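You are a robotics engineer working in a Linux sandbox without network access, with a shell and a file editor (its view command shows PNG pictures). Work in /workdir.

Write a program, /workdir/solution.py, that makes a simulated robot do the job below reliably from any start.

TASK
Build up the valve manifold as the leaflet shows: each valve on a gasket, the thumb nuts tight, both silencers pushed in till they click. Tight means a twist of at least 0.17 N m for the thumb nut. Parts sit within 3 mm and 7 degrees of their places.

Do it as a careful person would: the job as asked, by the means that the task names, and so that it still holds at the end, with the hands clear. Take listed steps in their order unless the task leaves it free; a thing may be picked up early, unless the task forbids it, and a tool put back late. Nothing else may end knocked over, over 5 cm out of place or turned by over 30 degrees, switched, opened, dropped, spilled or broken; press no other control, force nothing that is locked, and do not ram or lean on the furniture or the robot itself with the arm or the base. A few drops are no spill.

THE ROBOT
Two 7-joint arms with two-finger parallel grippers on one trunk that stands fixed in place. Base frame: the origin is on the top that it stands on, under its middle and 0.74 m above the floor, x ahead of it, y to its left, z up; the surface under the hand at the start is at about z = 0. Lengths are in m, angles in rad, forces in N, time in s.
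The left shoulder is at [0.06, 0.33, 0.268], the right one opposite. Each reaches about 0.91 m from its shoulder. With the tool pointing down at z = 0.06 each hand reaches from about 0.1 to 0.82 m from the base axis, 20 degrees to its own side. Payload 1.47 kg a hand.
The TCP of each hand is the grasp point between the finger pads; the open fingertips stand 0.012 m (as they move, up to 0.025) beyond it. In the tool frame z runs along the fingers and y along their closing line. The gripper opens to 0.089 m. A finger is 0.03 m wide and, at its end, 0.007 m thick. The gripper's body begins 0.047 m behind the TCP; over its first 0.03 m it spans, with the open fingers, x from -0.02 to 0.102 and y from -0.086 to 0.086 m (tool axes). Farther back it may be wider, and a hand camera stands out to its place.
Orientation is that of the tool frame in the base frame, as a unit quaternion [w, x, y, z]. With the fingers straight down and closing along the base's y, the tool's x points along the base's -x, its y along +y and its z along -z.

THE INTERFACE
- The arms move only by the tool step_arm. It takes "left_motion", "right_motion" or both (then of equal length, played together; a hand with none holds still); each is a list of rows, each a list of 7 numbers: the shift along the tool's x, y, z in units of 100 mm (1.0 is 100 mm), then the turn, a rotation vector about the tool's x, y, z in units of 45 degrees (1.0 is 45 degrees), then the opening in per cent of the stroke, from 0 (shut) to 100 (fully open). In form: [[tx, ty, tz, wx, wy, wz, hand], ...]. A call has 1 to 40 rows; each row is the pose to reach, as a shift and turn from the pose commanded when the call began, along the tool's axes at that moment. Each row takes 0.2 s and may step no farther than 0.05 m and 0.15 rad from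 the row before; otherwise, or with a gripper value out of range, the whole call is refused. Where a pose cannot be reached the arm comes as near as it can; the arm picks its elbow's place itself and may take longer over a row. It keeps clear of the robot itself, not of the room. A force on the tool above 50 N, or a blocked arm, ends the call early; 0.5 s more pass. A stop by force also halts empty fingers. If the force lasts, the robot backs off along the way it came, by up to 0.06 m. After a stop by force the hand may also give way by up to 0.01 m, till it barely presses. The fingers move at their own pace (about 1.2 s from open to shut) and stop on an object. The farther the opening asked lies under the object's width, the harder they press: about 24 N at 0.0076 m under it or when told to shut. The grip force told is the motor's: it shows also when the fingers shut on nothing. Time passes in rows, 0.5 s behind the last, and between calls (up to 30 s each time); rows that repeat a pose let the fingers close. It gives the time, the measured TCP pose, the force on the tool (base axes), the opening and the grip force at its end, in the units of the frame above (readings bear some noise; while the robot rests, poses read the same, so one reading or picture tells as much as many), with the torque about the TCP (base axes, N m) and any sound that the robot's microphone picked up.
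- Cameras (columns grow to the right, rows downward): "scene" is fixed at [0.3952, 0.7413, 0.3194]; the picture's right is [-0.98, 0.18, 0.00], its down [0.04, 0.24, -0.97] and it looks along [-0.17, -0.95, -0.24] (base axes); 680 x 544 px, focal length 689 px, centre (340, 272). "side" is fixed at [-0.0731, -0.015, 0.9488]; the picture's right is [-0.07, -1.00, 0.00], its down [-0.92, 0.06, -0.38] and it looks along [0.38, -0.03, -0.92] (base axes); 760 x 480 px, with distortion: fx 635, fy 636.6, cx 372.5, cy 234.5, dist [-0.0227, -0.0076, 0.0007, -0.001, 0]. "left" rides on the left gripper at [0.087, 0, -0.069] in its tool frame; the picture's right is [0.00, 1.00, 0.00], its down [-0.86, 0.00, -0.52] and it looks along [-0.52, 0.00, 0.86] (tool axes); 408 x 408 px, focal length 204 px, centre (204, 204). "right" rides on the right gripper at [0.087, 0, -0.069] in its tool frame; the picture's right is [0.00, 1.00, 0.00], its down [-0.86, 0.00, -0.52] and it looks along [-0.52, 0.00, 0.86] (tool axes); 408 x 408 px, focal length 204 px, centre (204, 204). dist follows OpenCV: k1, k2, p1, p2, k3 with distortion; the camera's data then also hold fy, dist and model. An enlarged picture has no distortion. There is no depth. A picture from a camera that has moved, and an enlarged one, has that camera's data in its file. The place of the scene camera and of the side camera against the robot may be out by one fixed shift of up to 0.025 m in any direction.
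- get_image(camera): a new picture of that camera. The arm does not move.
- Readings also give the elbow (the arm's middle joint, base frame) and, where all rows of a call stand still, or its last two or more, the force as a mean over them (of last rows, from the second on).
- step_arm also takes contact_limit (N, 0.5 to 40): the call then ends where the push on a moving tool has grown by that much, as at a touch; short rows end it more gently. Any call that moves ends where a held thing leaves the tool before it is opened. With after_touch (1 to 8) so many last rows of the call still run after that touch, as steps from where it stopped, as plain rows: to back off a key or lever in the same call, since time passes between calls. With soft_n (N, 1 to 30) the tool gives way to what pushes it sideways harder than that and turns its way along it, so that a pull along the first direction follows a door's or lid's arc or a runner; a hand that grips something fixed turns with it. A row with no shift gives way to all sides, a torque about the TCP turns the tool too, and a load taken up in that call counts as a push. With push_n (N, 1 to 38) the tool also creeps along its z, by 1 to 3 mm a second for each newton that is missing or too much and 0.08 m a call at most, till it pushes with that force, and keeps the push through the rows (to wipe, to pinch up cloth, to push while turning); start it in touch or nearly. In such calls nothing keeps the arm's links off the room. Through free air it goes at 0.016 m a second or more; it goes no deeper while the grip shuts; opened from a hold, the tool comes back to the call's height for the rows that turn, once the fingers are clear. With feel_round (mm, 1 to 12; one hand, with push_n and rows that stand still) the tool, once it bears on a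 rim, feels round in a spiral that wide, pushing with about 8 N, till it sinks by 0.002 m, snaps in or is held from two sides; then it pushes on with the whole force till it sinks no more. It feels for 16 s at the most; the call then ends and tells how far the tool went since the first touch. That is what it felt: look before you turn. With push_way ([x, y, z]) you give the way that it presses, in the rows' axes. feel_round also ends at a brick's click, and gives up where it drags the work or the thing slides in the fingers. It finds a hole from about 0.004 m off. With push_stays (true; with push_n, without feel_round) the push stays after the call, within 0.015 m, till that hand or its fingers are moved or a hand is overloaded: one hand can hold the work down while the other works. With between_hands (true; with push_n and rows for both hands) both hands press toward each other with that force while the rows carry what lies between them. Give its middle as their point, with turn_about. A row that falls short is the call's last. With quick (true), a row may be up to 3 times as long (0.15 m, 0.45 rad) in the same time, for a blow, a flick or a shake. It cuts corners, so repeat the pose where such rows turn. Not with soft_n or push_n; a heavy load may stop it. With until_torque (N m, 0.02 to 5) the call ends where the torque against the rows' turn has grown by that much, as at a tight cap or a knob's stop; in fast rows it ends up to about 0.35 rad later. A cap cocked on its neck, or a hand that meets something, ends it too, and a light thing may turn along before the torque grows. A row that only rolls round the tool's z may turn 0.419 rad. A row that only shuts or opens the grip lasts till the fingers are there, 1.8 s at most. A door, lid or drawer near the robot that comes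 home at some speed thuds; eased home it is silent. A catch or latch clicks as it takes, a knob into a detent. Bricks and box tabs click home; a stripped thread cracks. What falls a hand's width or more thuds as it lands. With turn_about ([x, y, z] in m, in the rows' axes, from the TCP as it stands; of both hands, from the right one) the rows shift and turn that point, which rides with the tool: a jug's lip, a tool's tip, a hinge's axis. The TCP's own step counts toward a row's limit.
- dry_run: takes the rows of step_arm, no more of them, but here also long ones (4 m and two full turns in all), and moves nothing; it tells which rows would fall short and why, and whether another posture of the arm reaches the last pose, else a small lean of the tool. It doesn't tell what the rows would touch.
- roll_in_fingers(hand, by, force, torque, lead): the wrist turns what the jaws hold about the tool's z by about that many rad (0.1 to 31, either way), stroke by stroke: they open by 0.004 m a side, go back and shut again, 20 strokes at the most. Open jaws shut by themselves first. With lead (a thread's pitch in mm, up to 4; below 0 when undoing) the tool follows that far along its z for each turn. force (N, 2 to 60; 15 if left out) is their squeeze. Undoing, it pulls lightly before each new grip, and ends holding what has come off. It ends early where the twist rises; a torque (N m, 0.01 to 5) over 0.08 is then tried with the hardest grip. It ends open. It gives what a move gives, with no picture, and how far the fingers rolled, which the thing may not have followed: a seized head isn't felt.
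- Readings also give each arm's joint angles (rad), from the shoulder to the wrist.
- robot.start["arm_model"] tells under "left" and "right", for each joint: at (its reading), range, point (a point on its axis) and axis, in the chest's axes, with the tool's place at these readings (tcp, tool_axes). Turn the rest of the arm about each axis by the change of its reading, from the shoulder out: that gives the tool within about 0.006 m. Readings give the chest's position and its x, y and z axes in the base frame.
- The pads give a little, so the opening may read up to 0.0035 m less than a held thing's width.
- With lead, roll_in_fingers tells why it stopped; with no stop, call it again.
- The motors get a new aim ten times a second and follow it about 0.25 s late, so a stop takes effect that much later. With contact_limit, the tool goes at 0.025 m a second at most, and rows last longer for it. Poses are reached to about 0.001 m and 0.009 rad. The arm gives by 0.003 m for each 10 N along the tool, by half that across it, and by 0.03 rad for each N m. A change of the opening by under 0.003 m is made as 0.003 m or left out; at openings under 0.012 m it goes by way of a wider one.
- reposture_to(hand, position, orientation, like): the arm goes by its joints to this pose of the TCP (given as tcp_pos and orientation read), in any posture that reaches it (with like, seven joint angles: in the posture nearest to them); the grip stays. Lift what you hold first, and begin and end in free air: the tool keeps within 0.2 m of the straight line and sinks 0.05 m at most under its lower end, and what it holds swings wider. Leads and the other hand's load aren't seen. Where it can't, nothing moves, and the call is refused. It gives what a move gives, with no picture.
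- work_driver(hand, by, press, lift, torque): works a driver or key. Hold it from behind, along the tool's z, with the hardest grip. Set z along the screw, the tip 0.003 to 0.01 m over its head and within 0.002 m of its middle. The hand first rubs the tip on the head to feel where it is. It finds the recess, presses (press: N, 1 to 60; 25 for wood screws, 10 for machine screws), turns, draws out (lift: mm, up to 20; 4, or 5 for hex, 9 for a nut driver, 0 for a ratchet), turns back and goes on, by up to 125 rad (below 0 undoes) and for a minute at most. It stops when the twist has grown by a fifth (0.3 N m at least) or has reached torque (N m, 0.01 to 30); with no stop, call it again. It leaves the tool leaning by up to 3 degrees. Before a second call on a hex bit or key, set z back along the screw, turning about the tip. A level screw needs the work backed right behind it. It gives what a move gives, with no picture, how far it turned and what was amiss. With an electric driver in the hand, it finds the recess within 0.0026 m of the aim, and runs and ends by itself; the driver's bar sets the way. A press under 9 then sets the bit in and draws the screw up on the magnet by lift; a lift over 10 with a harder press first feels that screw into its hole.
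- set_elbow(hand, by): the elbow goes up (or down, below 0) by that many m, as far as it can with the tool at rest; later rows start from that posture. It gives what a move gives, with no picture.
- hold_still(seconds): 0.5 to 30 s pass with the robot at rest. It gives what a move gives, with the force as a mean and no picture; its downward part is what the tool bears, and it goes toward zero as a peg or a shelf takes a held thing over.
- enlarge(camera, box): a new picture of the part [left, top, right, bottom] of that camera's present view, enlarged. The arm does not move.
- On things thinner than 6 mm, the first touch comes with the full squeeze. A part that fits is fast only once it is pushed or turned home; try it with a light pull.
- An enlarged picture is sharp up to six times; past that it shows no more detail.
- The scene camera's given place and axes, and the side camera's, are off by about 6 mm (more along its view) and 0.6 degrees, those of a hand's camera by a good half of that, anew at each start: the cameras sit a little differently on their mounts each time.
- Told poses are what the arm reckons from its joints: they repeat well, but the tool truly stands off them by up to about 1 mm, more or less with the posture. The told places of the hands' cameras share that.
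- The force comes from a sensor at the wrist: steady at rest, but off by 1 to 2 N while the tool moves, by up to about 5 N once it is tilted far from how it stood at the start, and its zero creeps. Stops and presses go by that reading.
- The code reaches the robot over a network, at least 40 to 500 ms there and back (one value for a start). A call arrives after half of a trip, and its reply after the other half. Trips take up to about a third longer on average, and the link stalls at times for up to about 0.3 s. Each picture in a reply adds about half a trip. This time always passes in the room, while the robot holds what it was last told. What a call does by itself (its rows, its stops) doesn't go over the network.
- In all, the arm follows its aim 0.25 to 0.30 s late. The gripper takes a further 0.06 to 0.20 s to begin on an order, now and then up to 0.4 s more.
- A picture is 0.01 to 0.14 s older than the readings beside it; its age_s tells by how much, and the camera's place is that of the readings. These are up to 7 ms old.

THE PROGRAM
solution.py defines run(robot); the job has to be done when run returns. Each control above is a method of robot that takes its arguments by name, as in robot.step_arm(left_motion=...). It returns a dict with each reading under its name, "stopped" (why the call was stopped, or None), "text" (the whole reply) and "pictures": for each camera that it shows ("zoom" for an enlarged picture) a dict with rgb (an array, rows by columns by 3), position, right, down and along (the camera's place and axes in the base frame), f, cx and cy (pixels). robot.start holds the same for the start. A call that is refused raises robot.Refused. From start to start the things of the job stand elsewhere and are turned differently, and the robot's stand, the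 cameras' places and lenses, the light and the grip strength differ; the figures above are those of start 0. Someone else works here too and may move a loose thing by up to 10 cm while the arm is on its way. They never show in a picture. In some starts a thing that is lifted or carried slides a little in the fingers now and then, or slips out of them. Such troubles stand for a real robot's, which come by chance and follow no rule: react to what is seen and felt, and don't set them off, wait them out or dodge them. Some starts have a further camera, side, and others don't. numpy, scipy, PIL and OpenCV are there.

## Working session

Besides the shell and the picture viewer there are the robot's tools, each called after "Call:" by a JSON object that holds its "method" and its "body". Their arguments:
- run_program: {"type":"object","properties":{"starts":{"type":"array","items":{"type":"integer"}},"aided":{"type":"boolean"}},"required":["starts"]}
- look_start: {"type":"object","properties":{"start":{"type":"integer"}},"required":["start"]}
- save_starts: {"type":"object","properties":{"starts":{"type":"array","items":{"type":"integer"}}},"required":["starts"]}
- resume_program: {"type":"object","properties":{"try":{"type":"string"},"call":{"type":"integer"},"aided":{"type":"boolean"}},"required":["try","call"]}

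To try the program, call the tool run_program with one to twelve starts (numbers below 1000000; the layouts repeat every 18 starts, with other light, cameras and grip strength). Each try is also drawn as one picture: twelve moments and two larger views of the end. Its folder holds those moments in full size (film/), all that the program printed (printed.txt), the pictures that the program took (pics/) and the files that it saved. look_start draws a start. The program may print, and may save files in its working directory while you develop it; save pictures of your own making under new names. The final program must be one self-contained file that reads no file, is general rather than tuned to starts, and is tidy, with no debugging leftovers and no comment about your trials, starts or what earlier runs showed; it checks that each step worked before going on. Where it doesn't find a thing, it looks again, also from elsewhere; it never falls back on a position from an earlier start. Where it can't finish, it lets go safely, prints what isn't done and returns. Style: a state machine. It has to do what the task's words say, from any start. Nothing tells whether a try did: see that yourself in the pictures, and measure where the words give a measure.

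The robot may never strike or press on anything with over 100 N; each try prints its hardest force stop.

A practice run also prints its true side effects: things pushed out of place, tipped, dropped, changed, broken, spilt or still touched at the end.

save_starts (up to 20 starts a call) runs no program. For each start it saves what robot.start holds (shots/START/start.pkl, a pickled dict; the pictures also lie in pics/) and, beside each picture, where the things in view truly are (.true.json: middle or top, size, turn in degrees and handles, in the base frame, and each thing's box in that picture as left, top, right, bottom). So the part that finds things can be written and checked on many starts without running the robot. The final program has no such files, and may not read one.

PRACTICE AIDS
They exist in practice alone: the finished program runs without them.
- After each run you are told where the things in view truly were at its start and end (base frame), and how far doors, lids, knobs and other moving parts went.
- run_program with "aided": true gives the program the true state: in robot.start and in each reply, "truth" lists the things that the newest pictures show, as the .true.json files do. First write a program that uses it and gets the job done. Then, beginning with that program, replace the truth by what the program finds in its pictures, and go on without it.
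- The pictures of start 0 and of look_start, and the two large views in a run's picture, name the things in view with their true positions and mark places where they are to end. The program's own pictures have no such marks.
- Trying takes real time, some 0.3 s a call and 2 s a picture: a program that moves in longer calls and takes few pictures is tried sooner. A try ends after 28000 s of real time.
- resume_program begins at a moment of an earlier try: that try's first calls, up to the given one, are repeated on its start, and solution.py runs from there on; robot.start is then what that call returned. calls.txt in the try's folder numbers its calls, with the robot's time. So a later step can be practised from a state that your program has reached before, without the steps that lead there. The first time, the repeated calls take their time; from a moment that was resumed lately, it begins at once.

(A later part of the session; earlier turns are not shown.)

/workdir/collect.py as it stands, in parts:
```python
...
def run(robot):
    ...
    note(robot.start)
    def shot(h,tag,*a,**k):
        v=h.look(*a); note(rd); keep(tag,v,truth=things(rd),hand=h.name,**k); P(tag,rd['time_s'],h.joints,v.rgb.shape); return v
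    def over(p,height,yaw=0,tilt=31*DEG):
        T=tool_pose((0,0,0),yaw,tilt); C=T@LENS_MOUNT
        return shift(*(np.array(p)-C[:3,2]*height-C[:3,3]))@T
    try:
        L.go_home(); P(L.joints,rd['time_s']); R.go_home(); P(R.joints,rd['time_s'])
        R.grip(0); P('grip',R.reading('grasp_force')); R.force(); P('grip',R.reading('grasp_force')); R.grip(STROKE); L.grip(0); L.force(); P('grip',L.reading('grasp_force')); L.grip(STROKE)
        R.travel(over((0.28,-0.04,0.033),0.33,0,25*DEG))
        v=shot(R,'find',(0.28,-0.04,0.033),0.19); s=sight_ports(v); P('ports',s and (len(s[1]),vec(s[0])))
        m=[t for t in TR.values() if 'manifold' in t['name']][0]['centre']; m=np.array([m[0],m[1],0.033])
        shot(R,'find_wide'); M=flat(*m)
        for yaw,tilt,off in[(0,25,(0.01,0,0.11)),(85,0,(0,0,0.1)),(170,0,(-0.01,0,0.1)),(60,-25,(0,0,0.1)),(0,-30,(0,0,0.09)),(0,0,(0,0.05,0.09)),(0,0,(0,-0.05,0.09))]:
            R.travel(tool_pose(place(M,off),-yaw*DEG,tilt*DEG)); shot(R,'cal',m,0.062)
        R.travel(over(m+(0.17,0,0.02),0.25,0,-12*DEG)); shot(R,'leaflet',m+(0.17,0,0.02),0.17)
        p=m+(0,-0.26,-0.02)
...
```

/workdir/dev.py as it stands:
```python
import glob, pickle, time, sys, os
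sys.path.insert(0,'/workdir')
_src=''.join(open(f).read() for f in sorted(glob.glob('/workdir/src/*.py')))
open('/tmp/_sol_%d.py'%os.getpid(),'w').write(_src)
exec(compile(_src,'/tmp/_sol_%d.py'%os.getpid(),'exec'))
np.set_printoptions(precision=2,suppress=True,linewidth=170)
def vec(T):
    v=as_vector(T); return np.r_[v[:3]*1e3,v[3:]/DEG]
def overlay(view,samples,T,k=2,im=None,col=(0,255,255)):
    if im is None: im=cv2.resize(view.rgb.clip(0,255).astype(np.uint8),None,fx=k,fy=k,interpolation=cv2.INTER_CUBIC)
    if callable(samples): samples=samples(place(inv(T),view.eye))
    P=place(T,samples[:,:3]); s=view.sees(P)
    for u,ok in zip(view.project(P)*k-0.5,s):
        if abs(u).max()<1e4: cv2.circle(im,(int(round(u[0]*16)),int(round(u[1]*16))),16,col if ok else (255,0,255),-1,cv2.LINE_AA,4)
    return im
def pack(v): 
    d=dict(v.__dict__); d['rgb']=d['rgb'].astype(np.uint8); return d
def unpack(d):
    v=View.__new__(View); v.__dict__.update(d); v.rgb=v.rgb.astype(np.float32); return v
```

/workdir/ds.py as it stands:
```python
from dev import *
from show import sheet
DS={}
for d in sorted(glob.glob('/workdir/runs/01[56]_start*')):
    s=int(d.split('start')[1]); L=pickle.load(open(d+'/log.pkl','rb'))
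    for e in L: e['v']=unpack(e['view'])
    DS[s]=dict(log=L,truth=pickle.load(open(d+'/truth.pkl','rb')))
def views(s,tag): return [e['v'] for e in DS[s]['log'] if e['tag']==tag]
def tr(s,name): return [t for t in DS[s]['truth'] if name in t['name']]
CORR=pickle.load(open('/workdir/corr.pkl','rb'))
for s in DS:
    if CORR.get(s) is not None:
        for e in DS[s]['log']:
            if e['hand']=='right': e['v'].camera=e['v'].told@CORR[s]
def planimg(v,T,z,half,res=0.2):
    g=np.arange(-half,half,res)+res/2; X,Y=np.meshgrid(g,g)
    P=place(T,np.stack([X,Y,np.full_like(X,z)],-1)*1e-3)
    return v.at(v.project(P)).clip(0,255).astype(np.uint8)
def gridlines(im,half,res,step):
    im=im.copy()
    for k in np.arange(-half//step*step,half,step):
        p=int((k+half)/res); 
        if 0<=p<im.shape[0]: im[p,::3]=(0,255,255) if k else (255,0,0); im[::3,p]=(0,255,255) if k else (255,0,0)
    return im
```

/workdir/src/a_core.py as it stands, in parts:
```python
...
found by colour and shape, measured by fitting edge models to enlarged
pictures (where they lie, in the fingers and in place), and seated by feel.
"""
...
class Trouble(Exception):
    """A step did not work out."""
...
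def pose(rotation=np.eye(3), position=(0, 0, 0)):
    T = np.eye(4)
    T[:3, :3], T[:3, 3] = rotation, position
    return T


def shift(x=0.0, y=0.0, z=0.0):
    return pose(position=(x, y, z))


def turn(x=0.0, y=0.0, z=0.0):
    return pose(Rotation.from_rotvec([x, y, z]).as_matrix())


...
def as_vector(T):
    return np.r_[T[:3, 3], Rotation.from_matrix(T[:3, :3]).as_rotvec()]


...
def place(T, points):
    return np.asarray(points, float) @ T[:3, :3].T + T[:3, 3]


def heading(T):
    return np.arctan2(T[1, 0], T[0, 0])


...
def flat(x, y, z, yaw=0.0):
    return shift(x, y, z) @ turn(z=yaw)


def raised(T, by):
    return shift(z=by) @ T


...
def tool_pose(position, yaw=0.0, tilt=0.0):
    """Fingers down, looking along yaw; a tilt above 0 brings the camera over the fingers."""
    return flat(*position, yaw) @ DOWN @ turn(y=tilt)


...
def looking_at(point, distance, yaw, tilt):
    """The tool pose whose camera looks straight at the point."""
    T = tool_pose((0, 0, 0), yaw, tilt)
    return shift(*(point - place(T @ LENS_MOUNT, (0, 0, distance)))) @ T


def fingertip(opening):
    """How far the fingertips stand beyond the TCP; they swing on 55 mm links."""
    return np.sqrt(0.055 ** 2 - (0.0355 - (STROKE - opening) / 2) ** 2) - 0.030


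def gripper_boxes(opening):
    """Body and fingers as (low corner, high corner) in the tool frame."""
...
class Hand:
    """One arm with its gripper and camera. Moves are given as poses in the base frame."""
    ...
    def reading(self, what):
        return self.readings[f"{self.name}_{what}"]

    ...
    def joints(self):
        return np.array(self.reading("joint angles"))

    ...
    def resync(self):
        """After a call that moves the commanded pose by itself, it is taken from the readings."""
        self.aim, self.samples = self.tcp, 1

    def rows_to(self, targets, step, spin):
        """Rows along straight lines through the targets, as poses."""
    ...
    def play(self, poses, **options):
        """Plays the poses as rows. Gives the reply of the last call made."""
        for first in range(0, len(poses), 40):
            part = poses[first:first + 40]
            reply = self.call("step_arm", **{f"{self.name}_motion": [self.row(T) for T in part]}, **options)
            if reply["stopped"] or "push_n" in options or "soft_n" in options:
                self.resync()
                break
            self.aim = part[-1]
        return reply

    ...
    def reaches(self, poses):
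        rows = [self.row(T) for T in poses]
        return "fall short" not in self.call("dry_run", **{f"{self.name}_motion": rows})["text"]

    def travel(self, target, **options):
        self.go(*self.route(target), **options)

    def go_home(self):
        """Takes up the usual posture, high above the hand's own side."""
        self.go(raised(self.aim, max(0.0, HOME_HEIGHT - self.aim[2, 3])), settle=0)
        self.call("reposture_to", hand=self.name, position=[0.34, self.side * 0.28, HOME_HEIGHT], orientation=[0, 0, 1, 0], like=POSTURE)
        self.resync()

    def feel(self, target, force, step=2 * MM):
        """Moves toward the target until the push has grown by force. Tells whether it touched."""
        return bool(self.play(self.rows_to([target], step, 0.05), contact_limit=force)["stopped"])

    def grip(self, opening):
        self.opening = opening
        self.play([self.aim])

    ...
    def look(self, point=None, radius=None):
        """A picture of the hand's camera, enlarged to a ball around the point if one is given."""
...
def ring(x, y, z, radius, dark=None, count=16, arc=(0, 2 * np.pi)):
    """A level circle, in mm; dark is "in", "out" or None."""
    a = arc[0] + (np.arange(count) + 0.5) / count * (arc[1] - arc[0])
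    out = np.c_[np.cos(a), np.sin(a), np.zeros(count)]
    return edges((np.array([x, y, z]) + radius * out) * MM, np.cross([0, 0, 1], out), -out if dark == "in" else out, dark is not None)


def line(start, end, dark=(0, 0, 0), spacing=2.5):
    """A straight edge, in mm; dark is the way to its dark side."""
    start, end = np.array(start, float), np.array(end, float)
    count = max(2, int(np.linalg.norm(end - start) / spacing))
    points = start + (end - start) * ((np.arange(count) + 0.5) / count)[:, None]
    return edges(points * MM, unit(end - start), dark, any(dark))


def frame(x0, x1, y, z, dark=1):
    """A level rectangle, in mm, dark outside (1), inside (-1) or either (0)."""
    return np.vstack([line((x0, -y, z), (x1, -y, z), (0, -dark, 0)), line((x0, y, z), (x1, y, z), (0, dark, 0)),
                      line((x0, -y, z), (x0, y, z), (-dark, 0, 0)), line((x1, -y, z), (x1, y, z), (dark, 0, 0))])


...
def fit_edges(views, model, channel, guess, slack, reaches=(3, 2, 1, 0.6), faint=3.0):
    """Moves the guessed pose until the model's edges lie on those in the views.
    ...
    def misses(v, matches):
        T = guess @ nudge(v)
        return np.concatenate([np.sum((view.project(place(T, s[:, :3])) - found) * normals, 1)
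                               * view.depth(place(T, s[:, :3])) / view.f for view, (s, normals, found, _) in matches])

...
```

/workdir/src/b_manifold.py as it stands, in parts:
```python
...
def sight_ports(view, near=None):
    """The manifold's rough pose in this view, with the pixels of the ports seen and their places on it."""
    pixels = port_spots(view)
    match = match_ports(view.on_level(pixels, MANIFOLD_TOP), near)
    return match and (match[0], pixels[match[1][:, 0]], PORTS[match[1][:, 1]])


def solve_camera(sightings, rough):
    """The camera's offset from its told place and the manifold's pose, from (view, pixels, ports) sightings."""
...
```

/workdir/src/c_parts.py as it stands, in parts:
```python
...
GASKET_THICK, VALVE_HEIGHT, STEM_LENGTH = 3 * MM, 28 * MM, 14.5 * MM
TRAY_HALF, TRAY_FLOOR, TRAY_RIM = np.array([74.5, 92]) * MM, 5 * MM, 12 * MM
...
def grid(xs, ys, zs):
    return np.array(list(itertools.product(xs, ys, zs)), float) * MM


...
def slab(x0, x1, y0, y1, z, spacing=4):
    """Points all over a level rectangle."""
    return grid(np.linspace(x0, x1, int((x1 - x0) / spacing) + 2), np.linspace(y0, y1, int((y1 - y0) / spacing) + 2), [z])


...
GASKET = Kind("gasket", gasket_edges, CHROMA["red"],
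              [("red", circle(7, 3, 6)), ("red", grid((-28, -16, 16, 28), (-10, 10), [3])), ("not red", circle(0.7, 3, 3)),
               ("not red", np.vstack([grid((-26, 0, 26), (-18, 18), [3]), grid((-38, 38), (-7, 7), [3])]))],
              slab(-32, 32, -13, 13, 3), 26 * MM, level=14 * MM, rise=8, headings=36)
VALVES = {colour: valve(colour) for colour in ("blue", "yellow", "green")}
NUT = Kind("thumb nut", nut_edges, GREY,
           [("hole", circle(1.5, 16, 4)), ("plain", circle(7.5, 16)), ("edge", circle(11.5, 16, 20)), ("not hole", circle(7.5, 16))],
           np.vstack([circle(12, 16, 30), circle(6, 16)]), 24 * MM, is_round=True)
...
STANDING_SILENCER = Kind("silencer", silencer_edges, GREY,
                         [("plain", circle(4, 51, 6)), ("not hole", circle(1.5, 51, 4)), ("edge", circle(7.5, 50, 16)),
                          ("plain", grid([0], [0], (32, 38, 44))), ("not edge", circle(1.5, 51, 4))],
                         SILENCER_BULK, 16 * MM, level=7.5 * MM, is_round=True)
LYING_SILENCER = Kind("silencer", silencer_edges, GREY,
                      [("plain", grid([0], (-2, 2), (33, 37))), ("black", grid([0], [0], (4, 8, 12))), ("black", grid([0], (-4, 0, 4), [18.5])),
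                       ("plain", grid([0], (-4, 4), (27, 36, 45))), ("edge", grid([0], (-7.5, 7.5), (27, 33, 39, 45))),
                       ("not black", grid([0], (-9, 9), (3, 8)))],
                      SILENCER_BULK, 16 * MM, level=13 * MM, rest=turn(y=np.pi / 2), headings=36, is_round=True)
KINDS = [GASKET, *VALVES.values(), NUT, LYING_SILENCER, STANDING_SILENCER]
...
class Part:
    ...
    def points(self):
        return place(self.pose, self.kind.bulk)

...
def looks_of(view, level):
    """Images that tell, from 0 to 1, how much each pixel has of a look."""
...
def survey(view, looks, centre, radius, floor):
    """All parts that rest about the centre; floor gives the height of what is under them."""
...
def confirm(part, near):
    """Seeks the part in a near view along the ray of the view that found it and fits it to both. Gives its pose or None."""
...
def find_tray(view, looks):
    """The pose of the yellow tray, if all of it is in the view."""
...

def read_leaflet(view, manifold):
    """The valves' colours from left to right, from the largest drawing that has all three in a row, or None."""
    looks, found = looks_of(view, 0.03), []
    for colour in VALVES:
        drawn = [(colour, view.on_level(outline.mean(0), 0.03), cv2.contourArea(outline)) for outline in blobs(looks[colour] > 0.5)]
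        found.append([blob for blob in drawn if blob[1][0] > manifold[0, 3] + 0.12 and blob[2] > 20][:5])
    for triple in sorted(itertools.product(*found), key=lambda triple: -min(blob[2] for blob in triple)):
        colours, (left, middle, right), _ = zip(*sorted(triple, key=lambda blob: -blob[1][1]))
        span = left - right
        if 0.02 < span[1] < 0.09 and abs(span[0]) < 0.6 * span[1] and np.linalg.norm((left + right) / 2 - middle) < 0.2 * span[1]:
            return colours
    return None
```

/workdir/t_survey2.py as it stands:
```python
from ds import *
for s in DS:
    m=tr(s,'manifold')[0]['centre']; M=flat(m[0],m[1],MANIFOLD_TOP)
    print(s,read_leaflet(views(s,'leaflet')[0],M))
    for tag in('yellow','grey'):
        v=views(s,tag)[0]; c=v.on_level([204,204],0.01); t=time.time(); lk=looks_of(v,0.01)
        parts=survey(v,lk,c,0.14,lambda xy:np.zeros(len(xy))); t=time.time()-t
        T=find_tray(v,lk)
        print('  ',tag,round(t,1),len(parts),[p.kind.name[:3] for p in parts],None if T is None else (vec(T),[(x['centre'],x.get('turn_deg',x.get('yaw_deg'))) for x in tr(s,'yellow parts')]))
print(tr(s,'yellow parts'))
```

```bash
cd /workdir && cat > src/d_room.py <<'EOF'


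# ------------------------------------------------------------------ room to move

TRAY_POINTS = np.vstack([frame(-x, x, y, 12)[:, :3] for x, y in ((74.5, 92), (72, 89.5))]
                        + [ring(35, y, z, r)[:, :3] for y in (-30, 30) for z in (14, 22) for r in (4, 8)]
                        + [ring(-35, y, 11, 2, count=4)[:, :3] for y in (-54, 0, 54)])
MANIFOLD_POINTS = np.vstack([slab(-50, 50, -132, 132, 0, 6), grid((-3, 3), np.add.outer(STATIONS, (-3, 3)).ravel(), range(6, 43, 6))])
ROBOT_POINTS = np.vstack([ring(x, y, z, radius, count=36)[:, :3] for z in range(10, 250, 15)
                          for x, y, radius in ((60, 330, 70), (60, -330, 70), (20, 0, 70))])


class Room:
    """What is known to stand where, as points that a hand has to keep off."""

    def __init__(self, manifold):
        self.manifold, self.tray = manifold, None
        self.loose, self.built = [], []
        leaflet = slab(0, 193, -260, 260, 0, 10) @ np.array([[1, 0, 1.4], [0, 1, 0], [0, 0, 0]]) + (0.135, 0, 0)
        beyond_trays = [slab(-150, 350, *sorted((side * near, side * far)), z, 15)
                        for side in (-1, 1) for near, far, z in ((390, 430, 50), (430, 620, 120))]
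        self.fixed = np.vstack([place(manifold, MANIFOLD_POINTS), ROBOT_POINTS,
                                np.vstack([leaflet, *beyond_trays]) + manifold[:3, 3] * (1, 1, 0)])

    def obstacles(self, but=None):
        tray = [] if self.tray is None else [place(self.tray, TRAY_POINTS)]
        return np.vstack([self.fixed, *tray] + [part.points for part in self.loose + self.built if part is not but])

    def floor(self, xy):
        """By how much a part at these places would rest higher than in a tray."""
        x, y = (xy - self.manifold[:2, 3]).T
        heights = np.where((np.abs(x) < 0.04) & (np.abs(y) < 0.12), MANIFOLD_TOP - TRAY_FLOOR, 0)
        for part in self.built:
            if part.kind in VALVES.values():
                x, y = (xy - part.pose[:2, 3]).T
                heights[(np.abs(x - 0.011) < 0.043) & (np.abs(y) < 0.02)] = part.pose[2, 3] + VALVE_HEIGHT - TRAY_FLOOR
        return heights

    def is_built_in(self, part):
        return any(other.kind is part.kind and np.linalg.norm((other.middle - part.middle)[:2]) < 12 * MM for other in self.built)


def gap_cost(gap):
    """Nothing for a gap of 5 mm, a little for a narrower one and a lot for an overlap."""
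    return 3 * max(0.0, 1 - gap / (5 * MM)) + 10 * max(0.0, 0.5 - gap / MM)


def crowding(tool, opening, obstacles):
    """The cost of how near the hand comes to the obstacles in this pose."""
    local = place(inv(tool), obstacles)
    local = local[np.all((local > (-0.07, -0.1, -0.33)) & (local < (0.12, 0.1, 0.035)), 1)]
    gaps = []
    for low, high in gripper_boxes(opening) + CAMERA_AND_WRIST:
        beyond = np.maximum(low - local, local - high)
        gap = np.linalg.norm(np.maximum(beyond, 0), axis=1) + np.minimum(beyond.max(1), 0)
        gaps.append(gap.min(initial=1) - (4 * MM if high[2] < -0.03 else 0))
    return gap_cost(min(gaps))


def strain(hand, tool):
    """The cost of how near this pose is to the limits of the arm."""
    wrist = place(tool, (0, 0, -0.247)) - (0.06, hand.side * 0.33, 0.268)
    winding = hand.winding(tool) / DEG
    limits = [(0.2 - np.linalg.norm(wrist[:2])) / 0.004, (np.linalg.norm(wrist) - 0.58) / 0.015, (-10 - winding) / 5, (winding - 260) / 10]
    return np.maximum(limits, 0).sum() + abs(winding - 30) / 240


def first_in_reach(hand, options, way):
    """Of (cost, option) pairs, the cheapest option whose way the arm can go."""
    for _, option in sorted(options, key=lambda pair: pair[0])[:60]:
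        if hand.reaches(way(option)):
            return option
    raise Trouble(f"the {hand.name} arm reaches none of the poses that would do")


# ------------------------------------------------------------------ grasps

ALL_YAWS = np.arange(0, 360, 15) * DEG
SLANT = 55 * DEG  # a lying silencer is gripped with this tilt, so that the hand can stand it up


@dataclass(eq=False)
class Grasp:
    """The pads close on point, over width, and reach by depth below it; they come down with gap on either side."""
    part: Part
    point: np.ndarray
    depth: float
    yaw: float
    tilt: float
    width: float
    gap: float = 4 * MM

    @property
    def opening(self):
        return self.width + 2 * self.gap

    @property
    def tool(self):
        sine, cosine = abs(np.sin(self.tilt)), np.cos(self.tilt)
        along_tip = min(self.depth / (sine + 1e-9), 2 * FINGER_HALF_WIDTH)
        up_the_sides = (2 * self.depth - along_tip * sine) / cosine
        middle = (-np.copysign(FINGER_HALF_WIDTH - along_tip / 2, self.tilt), 0, fingertip(self.width) - up_the_sides / 2)
        return tool_pose(self.point, self.yaw, self.tilt) @ shift(*np.negative(middle))


def slanted_grasp(part, height=38):
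    axis = part.pose[:3, 2]
    return Grasp(part, place(part.pose, (0, 0, height * MM)), 6.5 * MM, np.arctan2(axis[1], axis[0]), SLANT, 15 * MM)


def grasps(part):
    """The ways to grip the part, as (cost, grasp)."""
    kind, T = part.kind, part.pose
    if kind is LYING_SILENCER:
        yaw = slanted_grasp(part).yaw
        for height in (30, 34, 38, 42):
            yield abs(height - 38) / 20, slanted_grasp(part, height)
        for flip, depth, gap in itertools.product((0, np.pi), (6, 3.5), (4, 2.5)):
            cost = 2.5 + (6 - depth) / 4 + (4 - gap) / 2
            for height in range(10, 59, 4):
                yield cost + abs(height - 34) / 20, Grasp(part, place(T, (0, 0, height * MM)), depth * MM, yaw + flip, 0, 15 * MM, gap * MM)
            yield cost + 3, Grasp(part, place(T, (0, 0, 25.5 * MM)), depth * MM, yaw + flip + np.pi / 2, 0, 51 * MM, gap * MM)
        return
    if kind.is_round:
        yaws, gaps = ALL_YAWS, (4, 2.5)
        height, depths = (11.5, (6.5, 3.5)) if kind is NUT else (41, (11,))
    else:
        yaws, gaps = heading(T) + np.array([0, np.pi]), (6, 3)
        height, depths = (1.5, (4.5,)) if kind is GASKET else (18, (10,))
    for yaw, tilt, depth, gap in itertools.product(yaws, (0, 12, 24, 35, -12, -24), depths, gaps):
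        yield (abs(tilt) / 10 + (depths[0] - depth) / 3 + (gaps[0] - gap) / 2,
               Grasp(part, place(T, (0, 0, height * MM)), depth * MM, yaw, tilt * DEG, kind.width, gap * MM))


def squared(part):
    """The part, given in the tool frame; a round one is turned about its axis until its y is the fingers' closing line."""
    if not part.kind.is_round:
        return part
    x, y, _ = part.pose[1, :3]
    return Part(part.kind, part.pose @ turn(z=np.arctan2(-x, y)))
EOF
cat > src/e_job.py <<'EOF'


# ------------------------------------------------------------------ the job

CALIBRATION_VIEWS = [(0, 25, (0.01, 0, 0.11)), (85, 0, (0, 0, 0.1)), (170, 0, (-0.01, 0, 0.1)), (60, -25, (0, 0, 0.1)),
                     (0, -30, (0, 0, 0.09)), (0, 0, (0, 0.05, 0.09)), (0, 0, (0, -0.05, 0.09))]  # yaw, tilt, place over the manifold
LOOKOUTS = [(0.01, 0.26), (0, 0.08), (-0.08, 0.2), (0.03, 0.38), (0, -0.08), (-0.12, 0), (0.08, 0.2), (0, -0.24)]  # y toward the hand's side
NUT_LOOSE = 6.5 * MM  # a nut that is only put on stands this much above its seat
TIGHT = 0.19          # N m, with a margin
MOST_TRIES = 7


class State(Enum):
    GET_READY = auto()
    CALIBRATE = auto()
    READ_LEAFLET = auto()
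    NEXT_STEP = auto()
    FIND = auto()
    PICK = auto()
    SET_ASIDE = auto()
    CARRY = auto()
    LOWER = auto()
    PLUG_IN = auto()
    PRESS_HOME = auto()
    SCREW_DOWN = auto()
    TIGHTEN = auto()
    CHECK = auto()
    RECOVER = auto()
    FINISH = auto()
    DONE = auto()


@dataclass
class Step:
    title: str
    hand: Hand
    kind: Kind
    seat: np.ndarray  # the part's pose on the manifold
    fast: bool = False
    tries: int = 0


class Job:
    """The state machine: each state is the method of its name and gives the next state."""

    def __init__(self, robot):
        readings = {key: value for key, value in robot.start.items() if key != "pictures"}
        self.hands = self.left, self.right = [Hand(robot, name, readings) for name in ("left", "right")]
        self.hand, self.room, self.steps = self.left, None, None
        self.grasp, self.seat, self.misses = None, None, []
        self.setbacks = 0

    @property
    def step(self):
        return self.steps[0]

    def run(self, state=State.GET_READY):
        while state is not State.DONE:
            try:
                state = getattr(self, state.name.lower())()
            except Trouble as trouble:
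                print(f"{state.name}: {trouble}")
                self.setbacks += 1
                state = State.RECOVER if self.setbacks < MOST_TRIES else State.FINISH

    # -------------------------------------------------------------- shared moves

    def park(self, hand):
        hand.travel(tool_pose((0.3, hand.side * 0.48, 0.3), hand.side * 60 * DEG), settle=0)

    def take_turn(self, hand):
        if hand is not self.hand:
            self.park(self.hand)
            self.hand = hand

    def view_of(self, point, distance, radius, tilt=25 * DEG):
        """A picture of the point from above, or None if the arm can't get there."""
        hand = self.hand
        hand.opening = STROKE
        for yaw in (15, 60):
            route = hand.route(looking_at(np.array(point), distance, hand.side * yaw * DEG, tilt))
            if hand.reaches(route):
                hand.go(*route)
                return hand.look(point, radius)
        return None

    def close_view(self, part):
        centre = (part.points.min(0) + part.points.max(0)) / 2
        return self.hand.look(centre, np.linalg.norm(part.points - centre, axis=1).max() + 12 * MM)

    def load_in_room(self):
        return Part(self.hand.load.kind, self.hand.tcp @ self.hand.load.pose)

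    def follow_load(self):
        """Looks how the part sits in the fingers now."""
        hand, part = self.hand, self.load_in_room()
        if abs(hand.width - self.grasp.width) > 4 * MM:
            raise Trouble(f"the {part.kind.name} is no longer in the fingers")
        T, share = fit_edges([self.close_view(part)], part.kind.edges, part.kind.channel, part.pose,
                             (1.5, 0.5, 1.5, 0.5, 3, 0 if part.kind.is_round else 1), reaches=(4, 2.5, 1.5, 0.8, 0.6))
        if share < 0.5:
            raise Trouble(f"the {part.kind.name} doesn't sit in the fingers as it should")
        hand.load = Part(part.kind, inv(hand.tcp) @ T)

    def let_go(self):
        hand = self.hand
        hand.grip(min(hand.width + 9 * MM, STROKE))
        hand.load = None
        hand.go(raised(hand.aim, 40 * MM), step=0.02, settle=0)

    def put_down(self, tool):
        self.hand.travel(raised(tool, 15 * MM))
        self.hand.feel(raised(tool, -4 * MM), 5)
        self.let_go()

    def press(self, force, round_about):
        """Pushes the held part down, feeling round for its hole by that many mm."""
        hand = self.hand
        return hand.play([hand.aim] * 2, push_n=force, feel_round=round_about, push_way=list(-hand.aim[2, :3]))

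    # -------------------------------------------------------------- getting ready

    def get_ready(self):
        for hand in self.hands:
            hand.opening = STROKE
            hand.go_home()
            self.park(hand)
        return State.CALIBRATE

    def calibrate(self):
        for hand in (self.right, self.left):
            if hand.manifold is None:
                self.take_turn(hand)
                self.calibrate_camera(self.find_manifold())
        self.room = Room(self.left.manifold)
        return State.READ_LEAFLET

    def find_manifold(self):
        known = [tuple(hand.manifold[:2, 3]) for hand in self.hands if hand.manifold is not None]
        for x, y in known + list(itertools.product((0.28, 0.37, 0.22), (-0.04, 0.05, -0.13, 0.14, -0.22))):
            view = self.view_of((x, y, MANIFOLD_TOP), 0.25 - 0.01 * self.setbacks, 0.125)
            sighting = view and sight_ports(view)
            if sighting:
                return sighting[0]
        raise Trouble("the manifold is nowhere to be seen")

    def calibrate_camera(self, rough):
        hand, sightings = self.hand, []
        for yaw, tilt, over in CALIBRATION_VIEWS:
            route = hand.route(tool_pose(place(rough, over), hand.side * yaw * DEG, tilt * DEG))
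            if hand.reaches(route):
                hand.go(*route)
                view = hand.look(rough[:3, 3], 0.062)
                sighting = sight_ports(view, rough)
                if sighting:
                    sightings.append((view, *sighting[1:]))
        if len(sightings) < 5:
            raise Trouble(f"the {hand.name} camera saw the ports too seldom")
        correction, manifold, scatter = solve_camera(sightings, rough)
        if scatter > 0.5 * MM:
            raise Trouble(f"the {hand.name} camera's views don't agree")
        hand.correction, hand.manifold = correction, manifold

    def read_leaflet(self):
        for aside in (0, -0.08, 0.08):
            point = self.room.manifold[:3, 3] + (0.17, aside, 0.02)
            view = self.view_of(point, 0.25, 0.17, -12 * DEG)
            colours = view and valve_order(view, self.room.manifold)
            if colours:
                break
        else:
            raise Trouble("the valves' order can't be read from the leaflet")
        layers = [(self.left, [GASKET] * 3, 0), (self.left, [VALVES[colour] for colour in colours], GASKET_THICK),
                  (self.right, [NUT] * 3, GASKET_THICK + VALVE_HEIGHT)]
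        self.steps = [Step(f"{kind.name} on station {number}", hand, kind, shift(0, y * MM, z))
                      for hand, kinds, z in layers for number, kind, y in zip((1, 2, 3), kinds, STATIONS)]
        self.steps += [Step(f"silencer in the {side} exhaust", self.right, STANDING_SILENCER, shift(0, y * MM, -STEM_LENGTH))
                       for side, y in zip(("left", "right"), EXHAUSTS)]
        return State.NEXT_STEP

    # -------------------------------------------------------------- fetching a part

    def next_step(self):
        if not self.steps:
            return State.FINISH
        self.setbacks, self.misses = 0, []
        self.take_turn(self.step.hand)
        return State.FIND

    def find(self):
        hand, room = self.hand, self.room
        self.step.tries += 1
        if self.step.tries > MOST_TRIES:
            return State.FINISH
        for x, y in LOOKOUTS:
            centre = np.r_[room.manifold[:2, 3] + (x, hand.side * y), 0.01]
            view = self.view_of(centre, 0.27, 0.14)
            if view is None:
                continue
            looks = looks_of(view, centre[2])
            tray = find_tray(view, looks)
            room.tray = room.tray if tray is None else tray
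            room.loose = [part for part in survey(view, looks, centre, 0.14, room.floor) if not room.is_built_in(part)]
            wanted = [part for part in room.loose if part.kind.name == self.step.kind.name]
            while wanted:
                part = self.plan_grasp(wanted).part
                if self.take_a_close_look(part):
                    return State.PICK
                wanted.remove(part)
        raise Trouble(f"no {self.step.kind.name} is to be seen")

    def plan_grasp(self, parts):
        hand, options = self.hand, []
        for part in parts:
            obstacles = self.room.obstacles(but=part)
            for cost, grasp in grasps(part):
                tool = grasp.tool
                tried = sum(np.allclose(tool[:3, 3], miss[:3, 3], atol=8 * MM) and np.allclose(tool, miss, atol=0.4) for miss in self.misses)
                options.append((cost + crowding(tool, grasp.opening, obstacles) + strain(hand, tool) + 3 * tried, grasp))
        self.grasp = first_in_reach(hand, options, lambda grasp: hand.route(raised(grasp.tool, 70 * MM)) + [grasp.tool])
        return self.grasp

    def take_a_close_look(self, part):
        self.hand.travel(raised(self.grasp.tool, 70 * MM))
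        T = confirm(part, self.close_view(part))
        if T is not None:
            part.pose = T
        return T is not None

    def pick(self):
        hand, part = self.hand, self.grasp.part
        grasp = self.plan_grasp([part])
        self.misses.append(grasp.tool)
        hand.opening = grasp.opening
        hand.travel(raised(grasp.tool, 60 * MM), settle=0)
        hand.go(raised(grasp.tool, 35 * MM))
        if hand.feel(grasp.tool, 5):
            if hand.tcp[2, 3] > grasp.tool[2, 3] + grasp.depth - 1 * MM:
                raise Trouble(f"the fingers met something on their way down to the {part.kind.name}")
            hand.go(raised(hand.aim, 1 * MM))
        hand.grip(0)
        if abs(hand.width - grasp.width) > 4 * MM:
            raise Trouble(f"the fingers didn't close on the {part.kind.name}")
        hand.load = squared(Part(part.kind, inv(hand.tcp) @ part.pose))
        hand.go(raised(hand.aim, 30 * MM), step=0.015)
        self.room.loose.remove(part)
        return State.SET_ASIDE if part.kind is LYING_SILENCER and not grasp.tilt else State.CARRY

    def set_aside(self):
        """Lays the silencer down where the hand has room to grip it at a slant."""
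        hand, room, options = self.hand, self.room, []
        obstacles, was = room.obstacles(), self.grasp.part
        in_tray = room.tray is not None
        base = room.tray if in_tray else flat(*was.middle[:2], 0)
        for (x, y, _), yaw in itertools.product(slab(-40, 40, -60, 60, 0, 10), ALL_YAWS[::2]):
            lying = flat(x, y, TRAY_FLOOR + 8 * MM if in_tray else was.middle[2], yaw) @ LYING_SILENCER.rest @ shift(z=-26 * MM)
            part = Part(LYING_SILENCER, base @ lying)
            gap = np.linalg.norm(part.points[::5, None] - obstacles[np.linalg.norm(obstacles - part.middle, axis=1) < 0.05], axis=2).min(initial=1)
            if gap > 8 * MM:
                again = slanted_grasp(part)
                put = part.pose @ inv(was.pose) @ self.grasp.tool
                options.append((crowding(put, self.grasp.opening + 4 * MM, obstacles) + crowding(again.tool, again.opening + 8 * MM, obstacles)
                                + strain(hand, put) + strain(hand, again.tool) + np.hypot(x, y) / 0.1, (put, again.tool)))
        put, _ = first_in_reach(hand, options, lambda poses: hand.route(poses[0]) + hand.route(poses[1], poses[0]))
        self.put_down(put)
        return State.FIND

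    # -------------------------------------------------------------- building it in

    def over_seat(self, by):
        """The tool pose that holds the part this far above its seat."""
        return raised(self.seat, by) @ inv(self.hand.load.pose)

    def above_seat(self):
        return self.load_in_room().pose[2, 3] - self.seat[2, 3]

    @property
    def entry(self):
        """How far above its seat the part meets its stud or port."""
        return STEM_LENGTH if self.step.kind is STANDING_SILENCER else STUD_HEIGHT - self.step.seat[2, 3]

    def carry(self):
        hand, obstacles = self.hand, self.room.obstacles()
        self.follow_load()
        held = inv(hand.load.pose)
        seats = [hand.manifold @ self.step.seat @ turn(z=yaw) for yaw in (ALL_YAWS if self.step.kind.is_round else [0])]
        options = [(crowding(seat @ held, self.grasp.width + 9 * MM, obstacles) + strain(hand, seat @ held), seat) for seat in seats]
        self.seat = first_in_reach(hand, options, lambda seat: hand.route(raised(seat, self.entry + 8 * MM) @ held) + [seat @ held])
        hand.travel(self.over_seat(self.entry + 8 * MM))
        return State.PLUG_IN if self.step.kind is STANDING_SILENCER else State.LOWER

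    def line_up(self):
        self.follow_load()
        self.hand.go(self.over_seat(self.entry + 5 * MM), step=0.01)

    def lower(self):
        hand = self.hand
        rest = {GASKET: 3 * MM, NUT: NUT_LOOSE}.get(self.step.kind, 0)  # under a gasket the fingertips touch first
        for _ in range(3):
            self.line_up()
            hand.feel(self.over_seat(-2 * MM), 5)
            if self.above_seat() > self.entry - 2.5 * MM:
                self.press(8, 4)
                hand.feel(raised(hand.aim, -2 * MM - self.above_seat()), 5)
            if self.above_seat() < rest + 2.5 * MM:
                self.let_go()
                return State.CHECK
            hand.go(raised(hand.aim, self.entry + 8 * MM - self.above_seat()), step=0.01)
        raise Trouble(f"the {self.step.kind.name} doesn't go down on its stud")

    def plug_in(self):
        hand = self.hand
        for _ in range(3):
            self.line_up()
            hand.feel(self.over_seat(0), 5)
            reply = self.press(25, 3)
            self.step.fast = "snap" in reply["text"] or "click" in reply["text"]
            if self.above_seat() < self.entry - 1.5 * MM:
                self.let_go()
                return State.CHECK
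            hand.go(raised(hand.aim, 10 * MM), step=0.01)
        raise Trouble("the silencer doesn't enter its port")

    def press_home(self):
        """Pushes on the silencer's top with shut fingers."""
        hand = self.hand
        top = place(hand.manifold @ self.step.seat, (0, 0, 51 * MM))
        pressed = tool_pose(top + (0, 0, fingertip(0)), hand.side * 15 * DEG)
        hand.opening = 0
        hand.travel(raised(pressed, 25 * MM), settle=6)
        reply = hand.play(hand.rows_to([raised(pressed, -10 * MM)], 2 * MM, 0.05), contact_limit=28)
        self.step.fast = "snap" in reply["text"] or "click" in reply["text"]
        hand.go(raised(pressed, 30 * MM), settle=0)
        return State.CHECK

    def on_nut(self, yaw, by=0.0):
        return tool_pose(place(self.hand.manifold @ self.step.seat, (0, 0, 7 * MM + fingertip(NUT.width) + by)), yaw)

    def roll(self, angle, **options):
        """Rolls the tool about its own axis, clockwise from above."""
        count = int(abs(angle) / 0.41) + 1
        return self.hand.play([self.hand.aim @ turn(z=angle * (i + 1) / count) for i in range(count)], **options)

    def stroke(self, length, torque, press=0.0):
        """Turns the open hand back, grips the nut and turns it. Tells whether the twist rose to torque."""
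        hand = self.hand
        hand.grip(NUT.width + 8 * MM)
        self.roll(-np.clip(2.5 - hand.side * hand.joints[6], 0, length))
        yaw = hand.side * hand.winding(hand.aim)
        hand.go(self.on_nut(yaw, press))
        hand.grip(0)
        if abs(hand.width - NUT.width) > 3 * MM:
            raise Trouble("the fingers didn't close on the nut")
        if press:
            hand.play([raised(hand.aim, -press)])
        reply = self.roll(min(length, 2.8 + hand.side * hand.joints[6]), until_torque=torque)
        return "twist" in (reply["stopped"] or "")

    def screw_down(self):
        hand = self.hand
        hand.opening = NUT.width + 8 * MM
        hand.travel(self.on_nut(0, 25 * MM))
        if hand.feel(self.on_nut(0), 5):
            raise Trouble("the fingers met something on their way down to the nut")
        for stroke in range(13):
            if self.stroke(5.0, 0.08, 1.5 * MM if stroke == 0 else 0):
                return State.TIGHTEN
        raise Trouble("the nut doesn't come to its seat")

    def tighten(self):
        for _ in range(12):
            if self.stroke(3.2, TIGHT):
                self.step.fast = True
                break
        self.let_go()
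        return State.CHECK

    def check(self):
        """Looks whether and how the step's part sits on the manifold."""
        hand, step = self.hand, self.step
        seat = hand.manifold @ step.seat
        hand.opening = STROKE
        hand.travel(tool_pose(place(seat, (0.01, 0, 0.1)), hand.side * 5 * DEG))
        view = self.close_view(Part(step.kind, seat))
        slack = (0.4, 0.4, 3, 1, 1, 0 if step.kind.is_round else 4)
        T, share = max((fit_edges([view], step.kind.edges, step.kind.channel, raised(seat, z * MM), slack) for z in (0, 4, 8, 12)),
                       key=lambda fit: fit[1])
        off = as_vector(inv(seat) @ T)
        if share < 0.65 or np.linalg.norm(off[:2]) > 2 * MM or np.linalg.norm(off[3:]) > 5 * DEG:
            return State.FIND
        if off[2] < 2 * MM and (step.fast or not step.kind.is_round):
            self.room.built.append(Part(step.kind, seat))
            self.steps.pop(0)
            return State.NEXT_STEP
        step.tries += 1
        if step.tries > MOST_TRIES:
            return State.FINISH
        return {NUT: State.SCREW_DOWN, STANDING_SILENCER: State.PRESS_HOME}.get(step.kind, State.FIND)

    # -------------------------------------------------------------- setbacks and the end

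    def free_hand(self):
        """Puts back what the hand still holds, and lifts it clear."""
        hand = self.hand
        hand.resync()
        if hand.load and hand.width > 5 * MM:
            self.put_down(self.grasp.tool)
        else:
            self.let_go()

    def recover(self):
        self.free_hand()
        if self.setbacks > 1:
            self.hand.go_home()
        if self.steps is None:
            return State.CALIBRATE if self.room is None else State.READ_LEAFLET
        return State.CHECK

    def finish(self):
        for action in (self.free_hand, lambda: self.park(self.hand)):
            try:
                action()
            except Trouble as trouble:
                print(f"FINISH: {trouble}")
        if self.steps is None:
            print("Not done: nothing is built.")
        elif self.steps:
            print("Not done:", "; ".join(step.title for step in self.steps))
        else:
            print("The manifold is built.")
        return State.DONE


def run(robot):
    Job(robot).run()
EOF
sed -i 's/^def read_leaflet(view, manifold)/def valve_order(view, manifold)/' src/c_parts.py; sed -i 's/read_leaflet/valve_order/' t_survey2.py
cat > harness.py <<'EOF'
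# development harness: logs, keeps views, saves the job at each state so that a try can be resumed
import sys; sys.path.insert(0,'/workdir')
import dev
from dev import *
import json, traceback, copy
OUT=open('o.txt','a'); LOG=[]
def P(*a): print(*a,file=OUT,flush=True)
dev.P=P
def things(r):
    T=r.get('truth')
    return [] if T is None else T['things'] if isinstance(T,dict) else T
class Wrap:
    def __init__(s,robot,n=0): s.r=robot; s.start=robot.start; s.Refused=robot.Refused; s.n=n; s.t=0; s.truth=[]
    def __getstate__(s): return {}
    def __getattr__(s,name):
        if name.startswith('__'): raise AttributeError(name)
        f=getattr(s.r,name)
        def call(**k):
            try: r=f(**k)
            except s.Refused as e: P('   REFUSED',name,e); raise
            s.n+=1; s.t=r.get('time_s',s.t)
            if r.get('pictures') : s.truth=things(r)
            opts={a:(np.round(b,2).tolist() if isinstance(b,list) else b) for a,b in k.items() if not a.endswith('motion')}
            if name=='dry_run':
                if 'fall short' in r['text']: P('     dry:',r['text'][20:150])
            elif name=='step_arm':
                h='left' if 'left_motion' in k else 'right'
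                extra=[f'{a}={b}' for a,b in r.items() if not a.startswith(('left_','right_','chest')) and a not in('time_s','pictures','truth','text','stopped')]
                if opts or r['stopped'] or extra:
                    P(f'   #{s.n} {s.t:.0f}s',opts,len(k[h+'_motion']),'|',r['stopped'],'|',np.round(np.array(r[h+'_tcp_pos'])*1e3,1),'F',r[h+'_wrist_force'],'T',r[h+'_ft_torque'],'w',r[h+'_grip_width'],r[h+'_grasp_force'],'q7',r[h+'_joint angles'][6],*extra)
            return r
        return call
CUR={}
_fit=dev.fit_edges
def fit_logged(views,model,channel,guess,slack,**k):
    T,share=_fit(views,model,channel,guess,slack,**k)
    caller=sys._getframe(1); names=[]
    while caller and len(names)<6: names.append(caller.f_code.co_name); caller=caller.f_back
    if 'survey' not in names:
        who=[n for n in names if n in('confirm','follow_load','check','pick','inspect','line_up')]
        P(f'   fit {who[:1]} v{len(LOG)-1} share {share:.2f} moved',vec(inv(guess)@T),'at',vec(T)[:3])
        LOG[-1].setdefault('fits',[]).append((model.__name__,T,share,guess))
    return T,share
dev.fit_edges=fit_logged
_look=Hand.look
def look_logged(self,*a):
    v=_look(self,*a); LOG.append(dict(tag=CUR.get('state'),view=pack(v),hand=self.name,n=self.robot.n,truth=self.robot.truth))
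    if len(a)==2 and a[1]<0.061:
        near=[(t['name'],t['centre'],t.get('yaw'),t.get('tilt')) for t in self.robot.truth if np.linalg.norm(np.array(t['centre'])-a[0])<0.03 and 'manifold' not in t['name'] and 'tray' not in t['name']]
        if near: P('   truth',*near)
    return v
Hand.look=look_logged
dev.print=lambda *a:(P('PRINT',*a),print(*a))
def slim(job):
    return job
def patch_states(w):
    for st in State:
        name=st.name.lower()
        if not hasattr(Job,name): continue
        def make(f,st):
            def g(self):
                CUR['state']=st.name
                extra=self.steps[0].title if self.steps else ''
                P(f'{st.name} #{w.n} {w.t:.0f}s {extra}')
                if st.name in('NEXT_STEP','FIND','SCREW_DOWN','TIGHTEN','CARRY','PICK','CHECK','PLUG_IN','LOWER'): save(self,st,w.n)
                out=f(self)
                if st.name=='CALIBRATE':
                    for h in self.hands: P('  ',h.name,vec(h.correction),vec(h.manifold))
                if st.name=='FIND': P('   loose',[(p.kind.name[:3],vec(p.pose)[:3].round().tolist()) for p in self.room.loose])
                if st.name=='PICK':
                    g=self.grasp; P('   grasp',g.point*1e3,'depth',g.depth,'yaw',round(g.yaw/DEG),'tilt',round(g.tilt/DEG),'gap',g.gap,'width',self.hand.width,self.hand.reading('grasp_force'),'held',vec(self.hand.load.pose))
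                if st.name=='CARRY': P('   winding',round(self.hand.winding(self.hand.aim)/DEG),self.hand.joints)
                return out
            return g
        setattr(Job,name,make(getattr(Job,name),st))
class Pk(pickle.Pickler):
    def persistent_id(s,o):
        if isinstance(o,Kind): return KINDS.index(o)
        if isinstance(o,View) and s.drop: return -1
class Un(pickle.Unpickler):
    def persistent_load(s,i): return KINDS[i] if i>=0 else None
def save(job,st,n):
    os.makedirs('states',exist_ok=True)
    with open(f'states/{n}.pkl','wb') as f:
        p=Pk(f); p.drop=True; p.dump((job,st.name))
def main(robot,resume=None,tweak=None):
    t0=time.time()
    if resume:
        job,st=Un(open(f'/workdir/runs/{resume[0]}/states/{resume[1]}.pkl','rb')).load(); st=State[st]
        w=Wrap(robot,resume[1])
        for h in job.hands: h.robot=w
    else:
        w=Wrap(robot); job=Job(w); st=State.GET_READY
    if tweak: st=tweak(job,w) or st
    patch_states(w)
    try: job.run(st)
    except BaseException: P(traceback.format_exc()); raise
    finally:
        P('END',w.t,time.time()-t0); pickle.dump(LOG,open('log.pkl','wb'))
EOF
cat > solution.py <<'EOF'
exec(open('/workdir/harness.py').read())
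def run(robot): main(robot)
EOF
python3 - <<'EOF'
from dev import *
for tilt in (0,12,35,55,-24):
    g=Grasp(None,np.array([0.3,0,0.013]),6.5*MM,0,tilt*DEG,15*MM)
    c=place(g.tool,[(s*FINGER_HALF_WIDTH,0,fingertip(15*MM)) for s in(-1,1)]); print(tilt,c*1e3,g.tool[:3,3]*1e3)
r=Room(flat(.303,-.04,MANIFOLD_TOP)); o=r.obstacles(); print(len(o))
t=time.time(); p=Part(NUT,flat(.26,-.3,.005)); n=[crowding(g.tool,g.opening,o) for c,g in grasps(p)]; print(len(n),time.time()-t)
EOF
```

```text
0 [[315.    0.    6.5]
 [285.    0.    6.5]] [300.     0.    31.48]
12 [[313.95   0.     6.5 ]
 [284.61   0.    12.74]] [304.48   0.    34.05]
35 [[302.37   0.     6.5 ]
 [277.79   0.    23.71]] [304.41   0.    35.57]
55 [[297.63   0.     6.5 ]
 [280.43   0.    31.07]] [309.49   0.    33.12]
-24 [[321.55   0.    18.7 ]
 [294.15   0.     6.5 ]] [297.69   0.    35.42]
5034
576 0.1624126434326172
```

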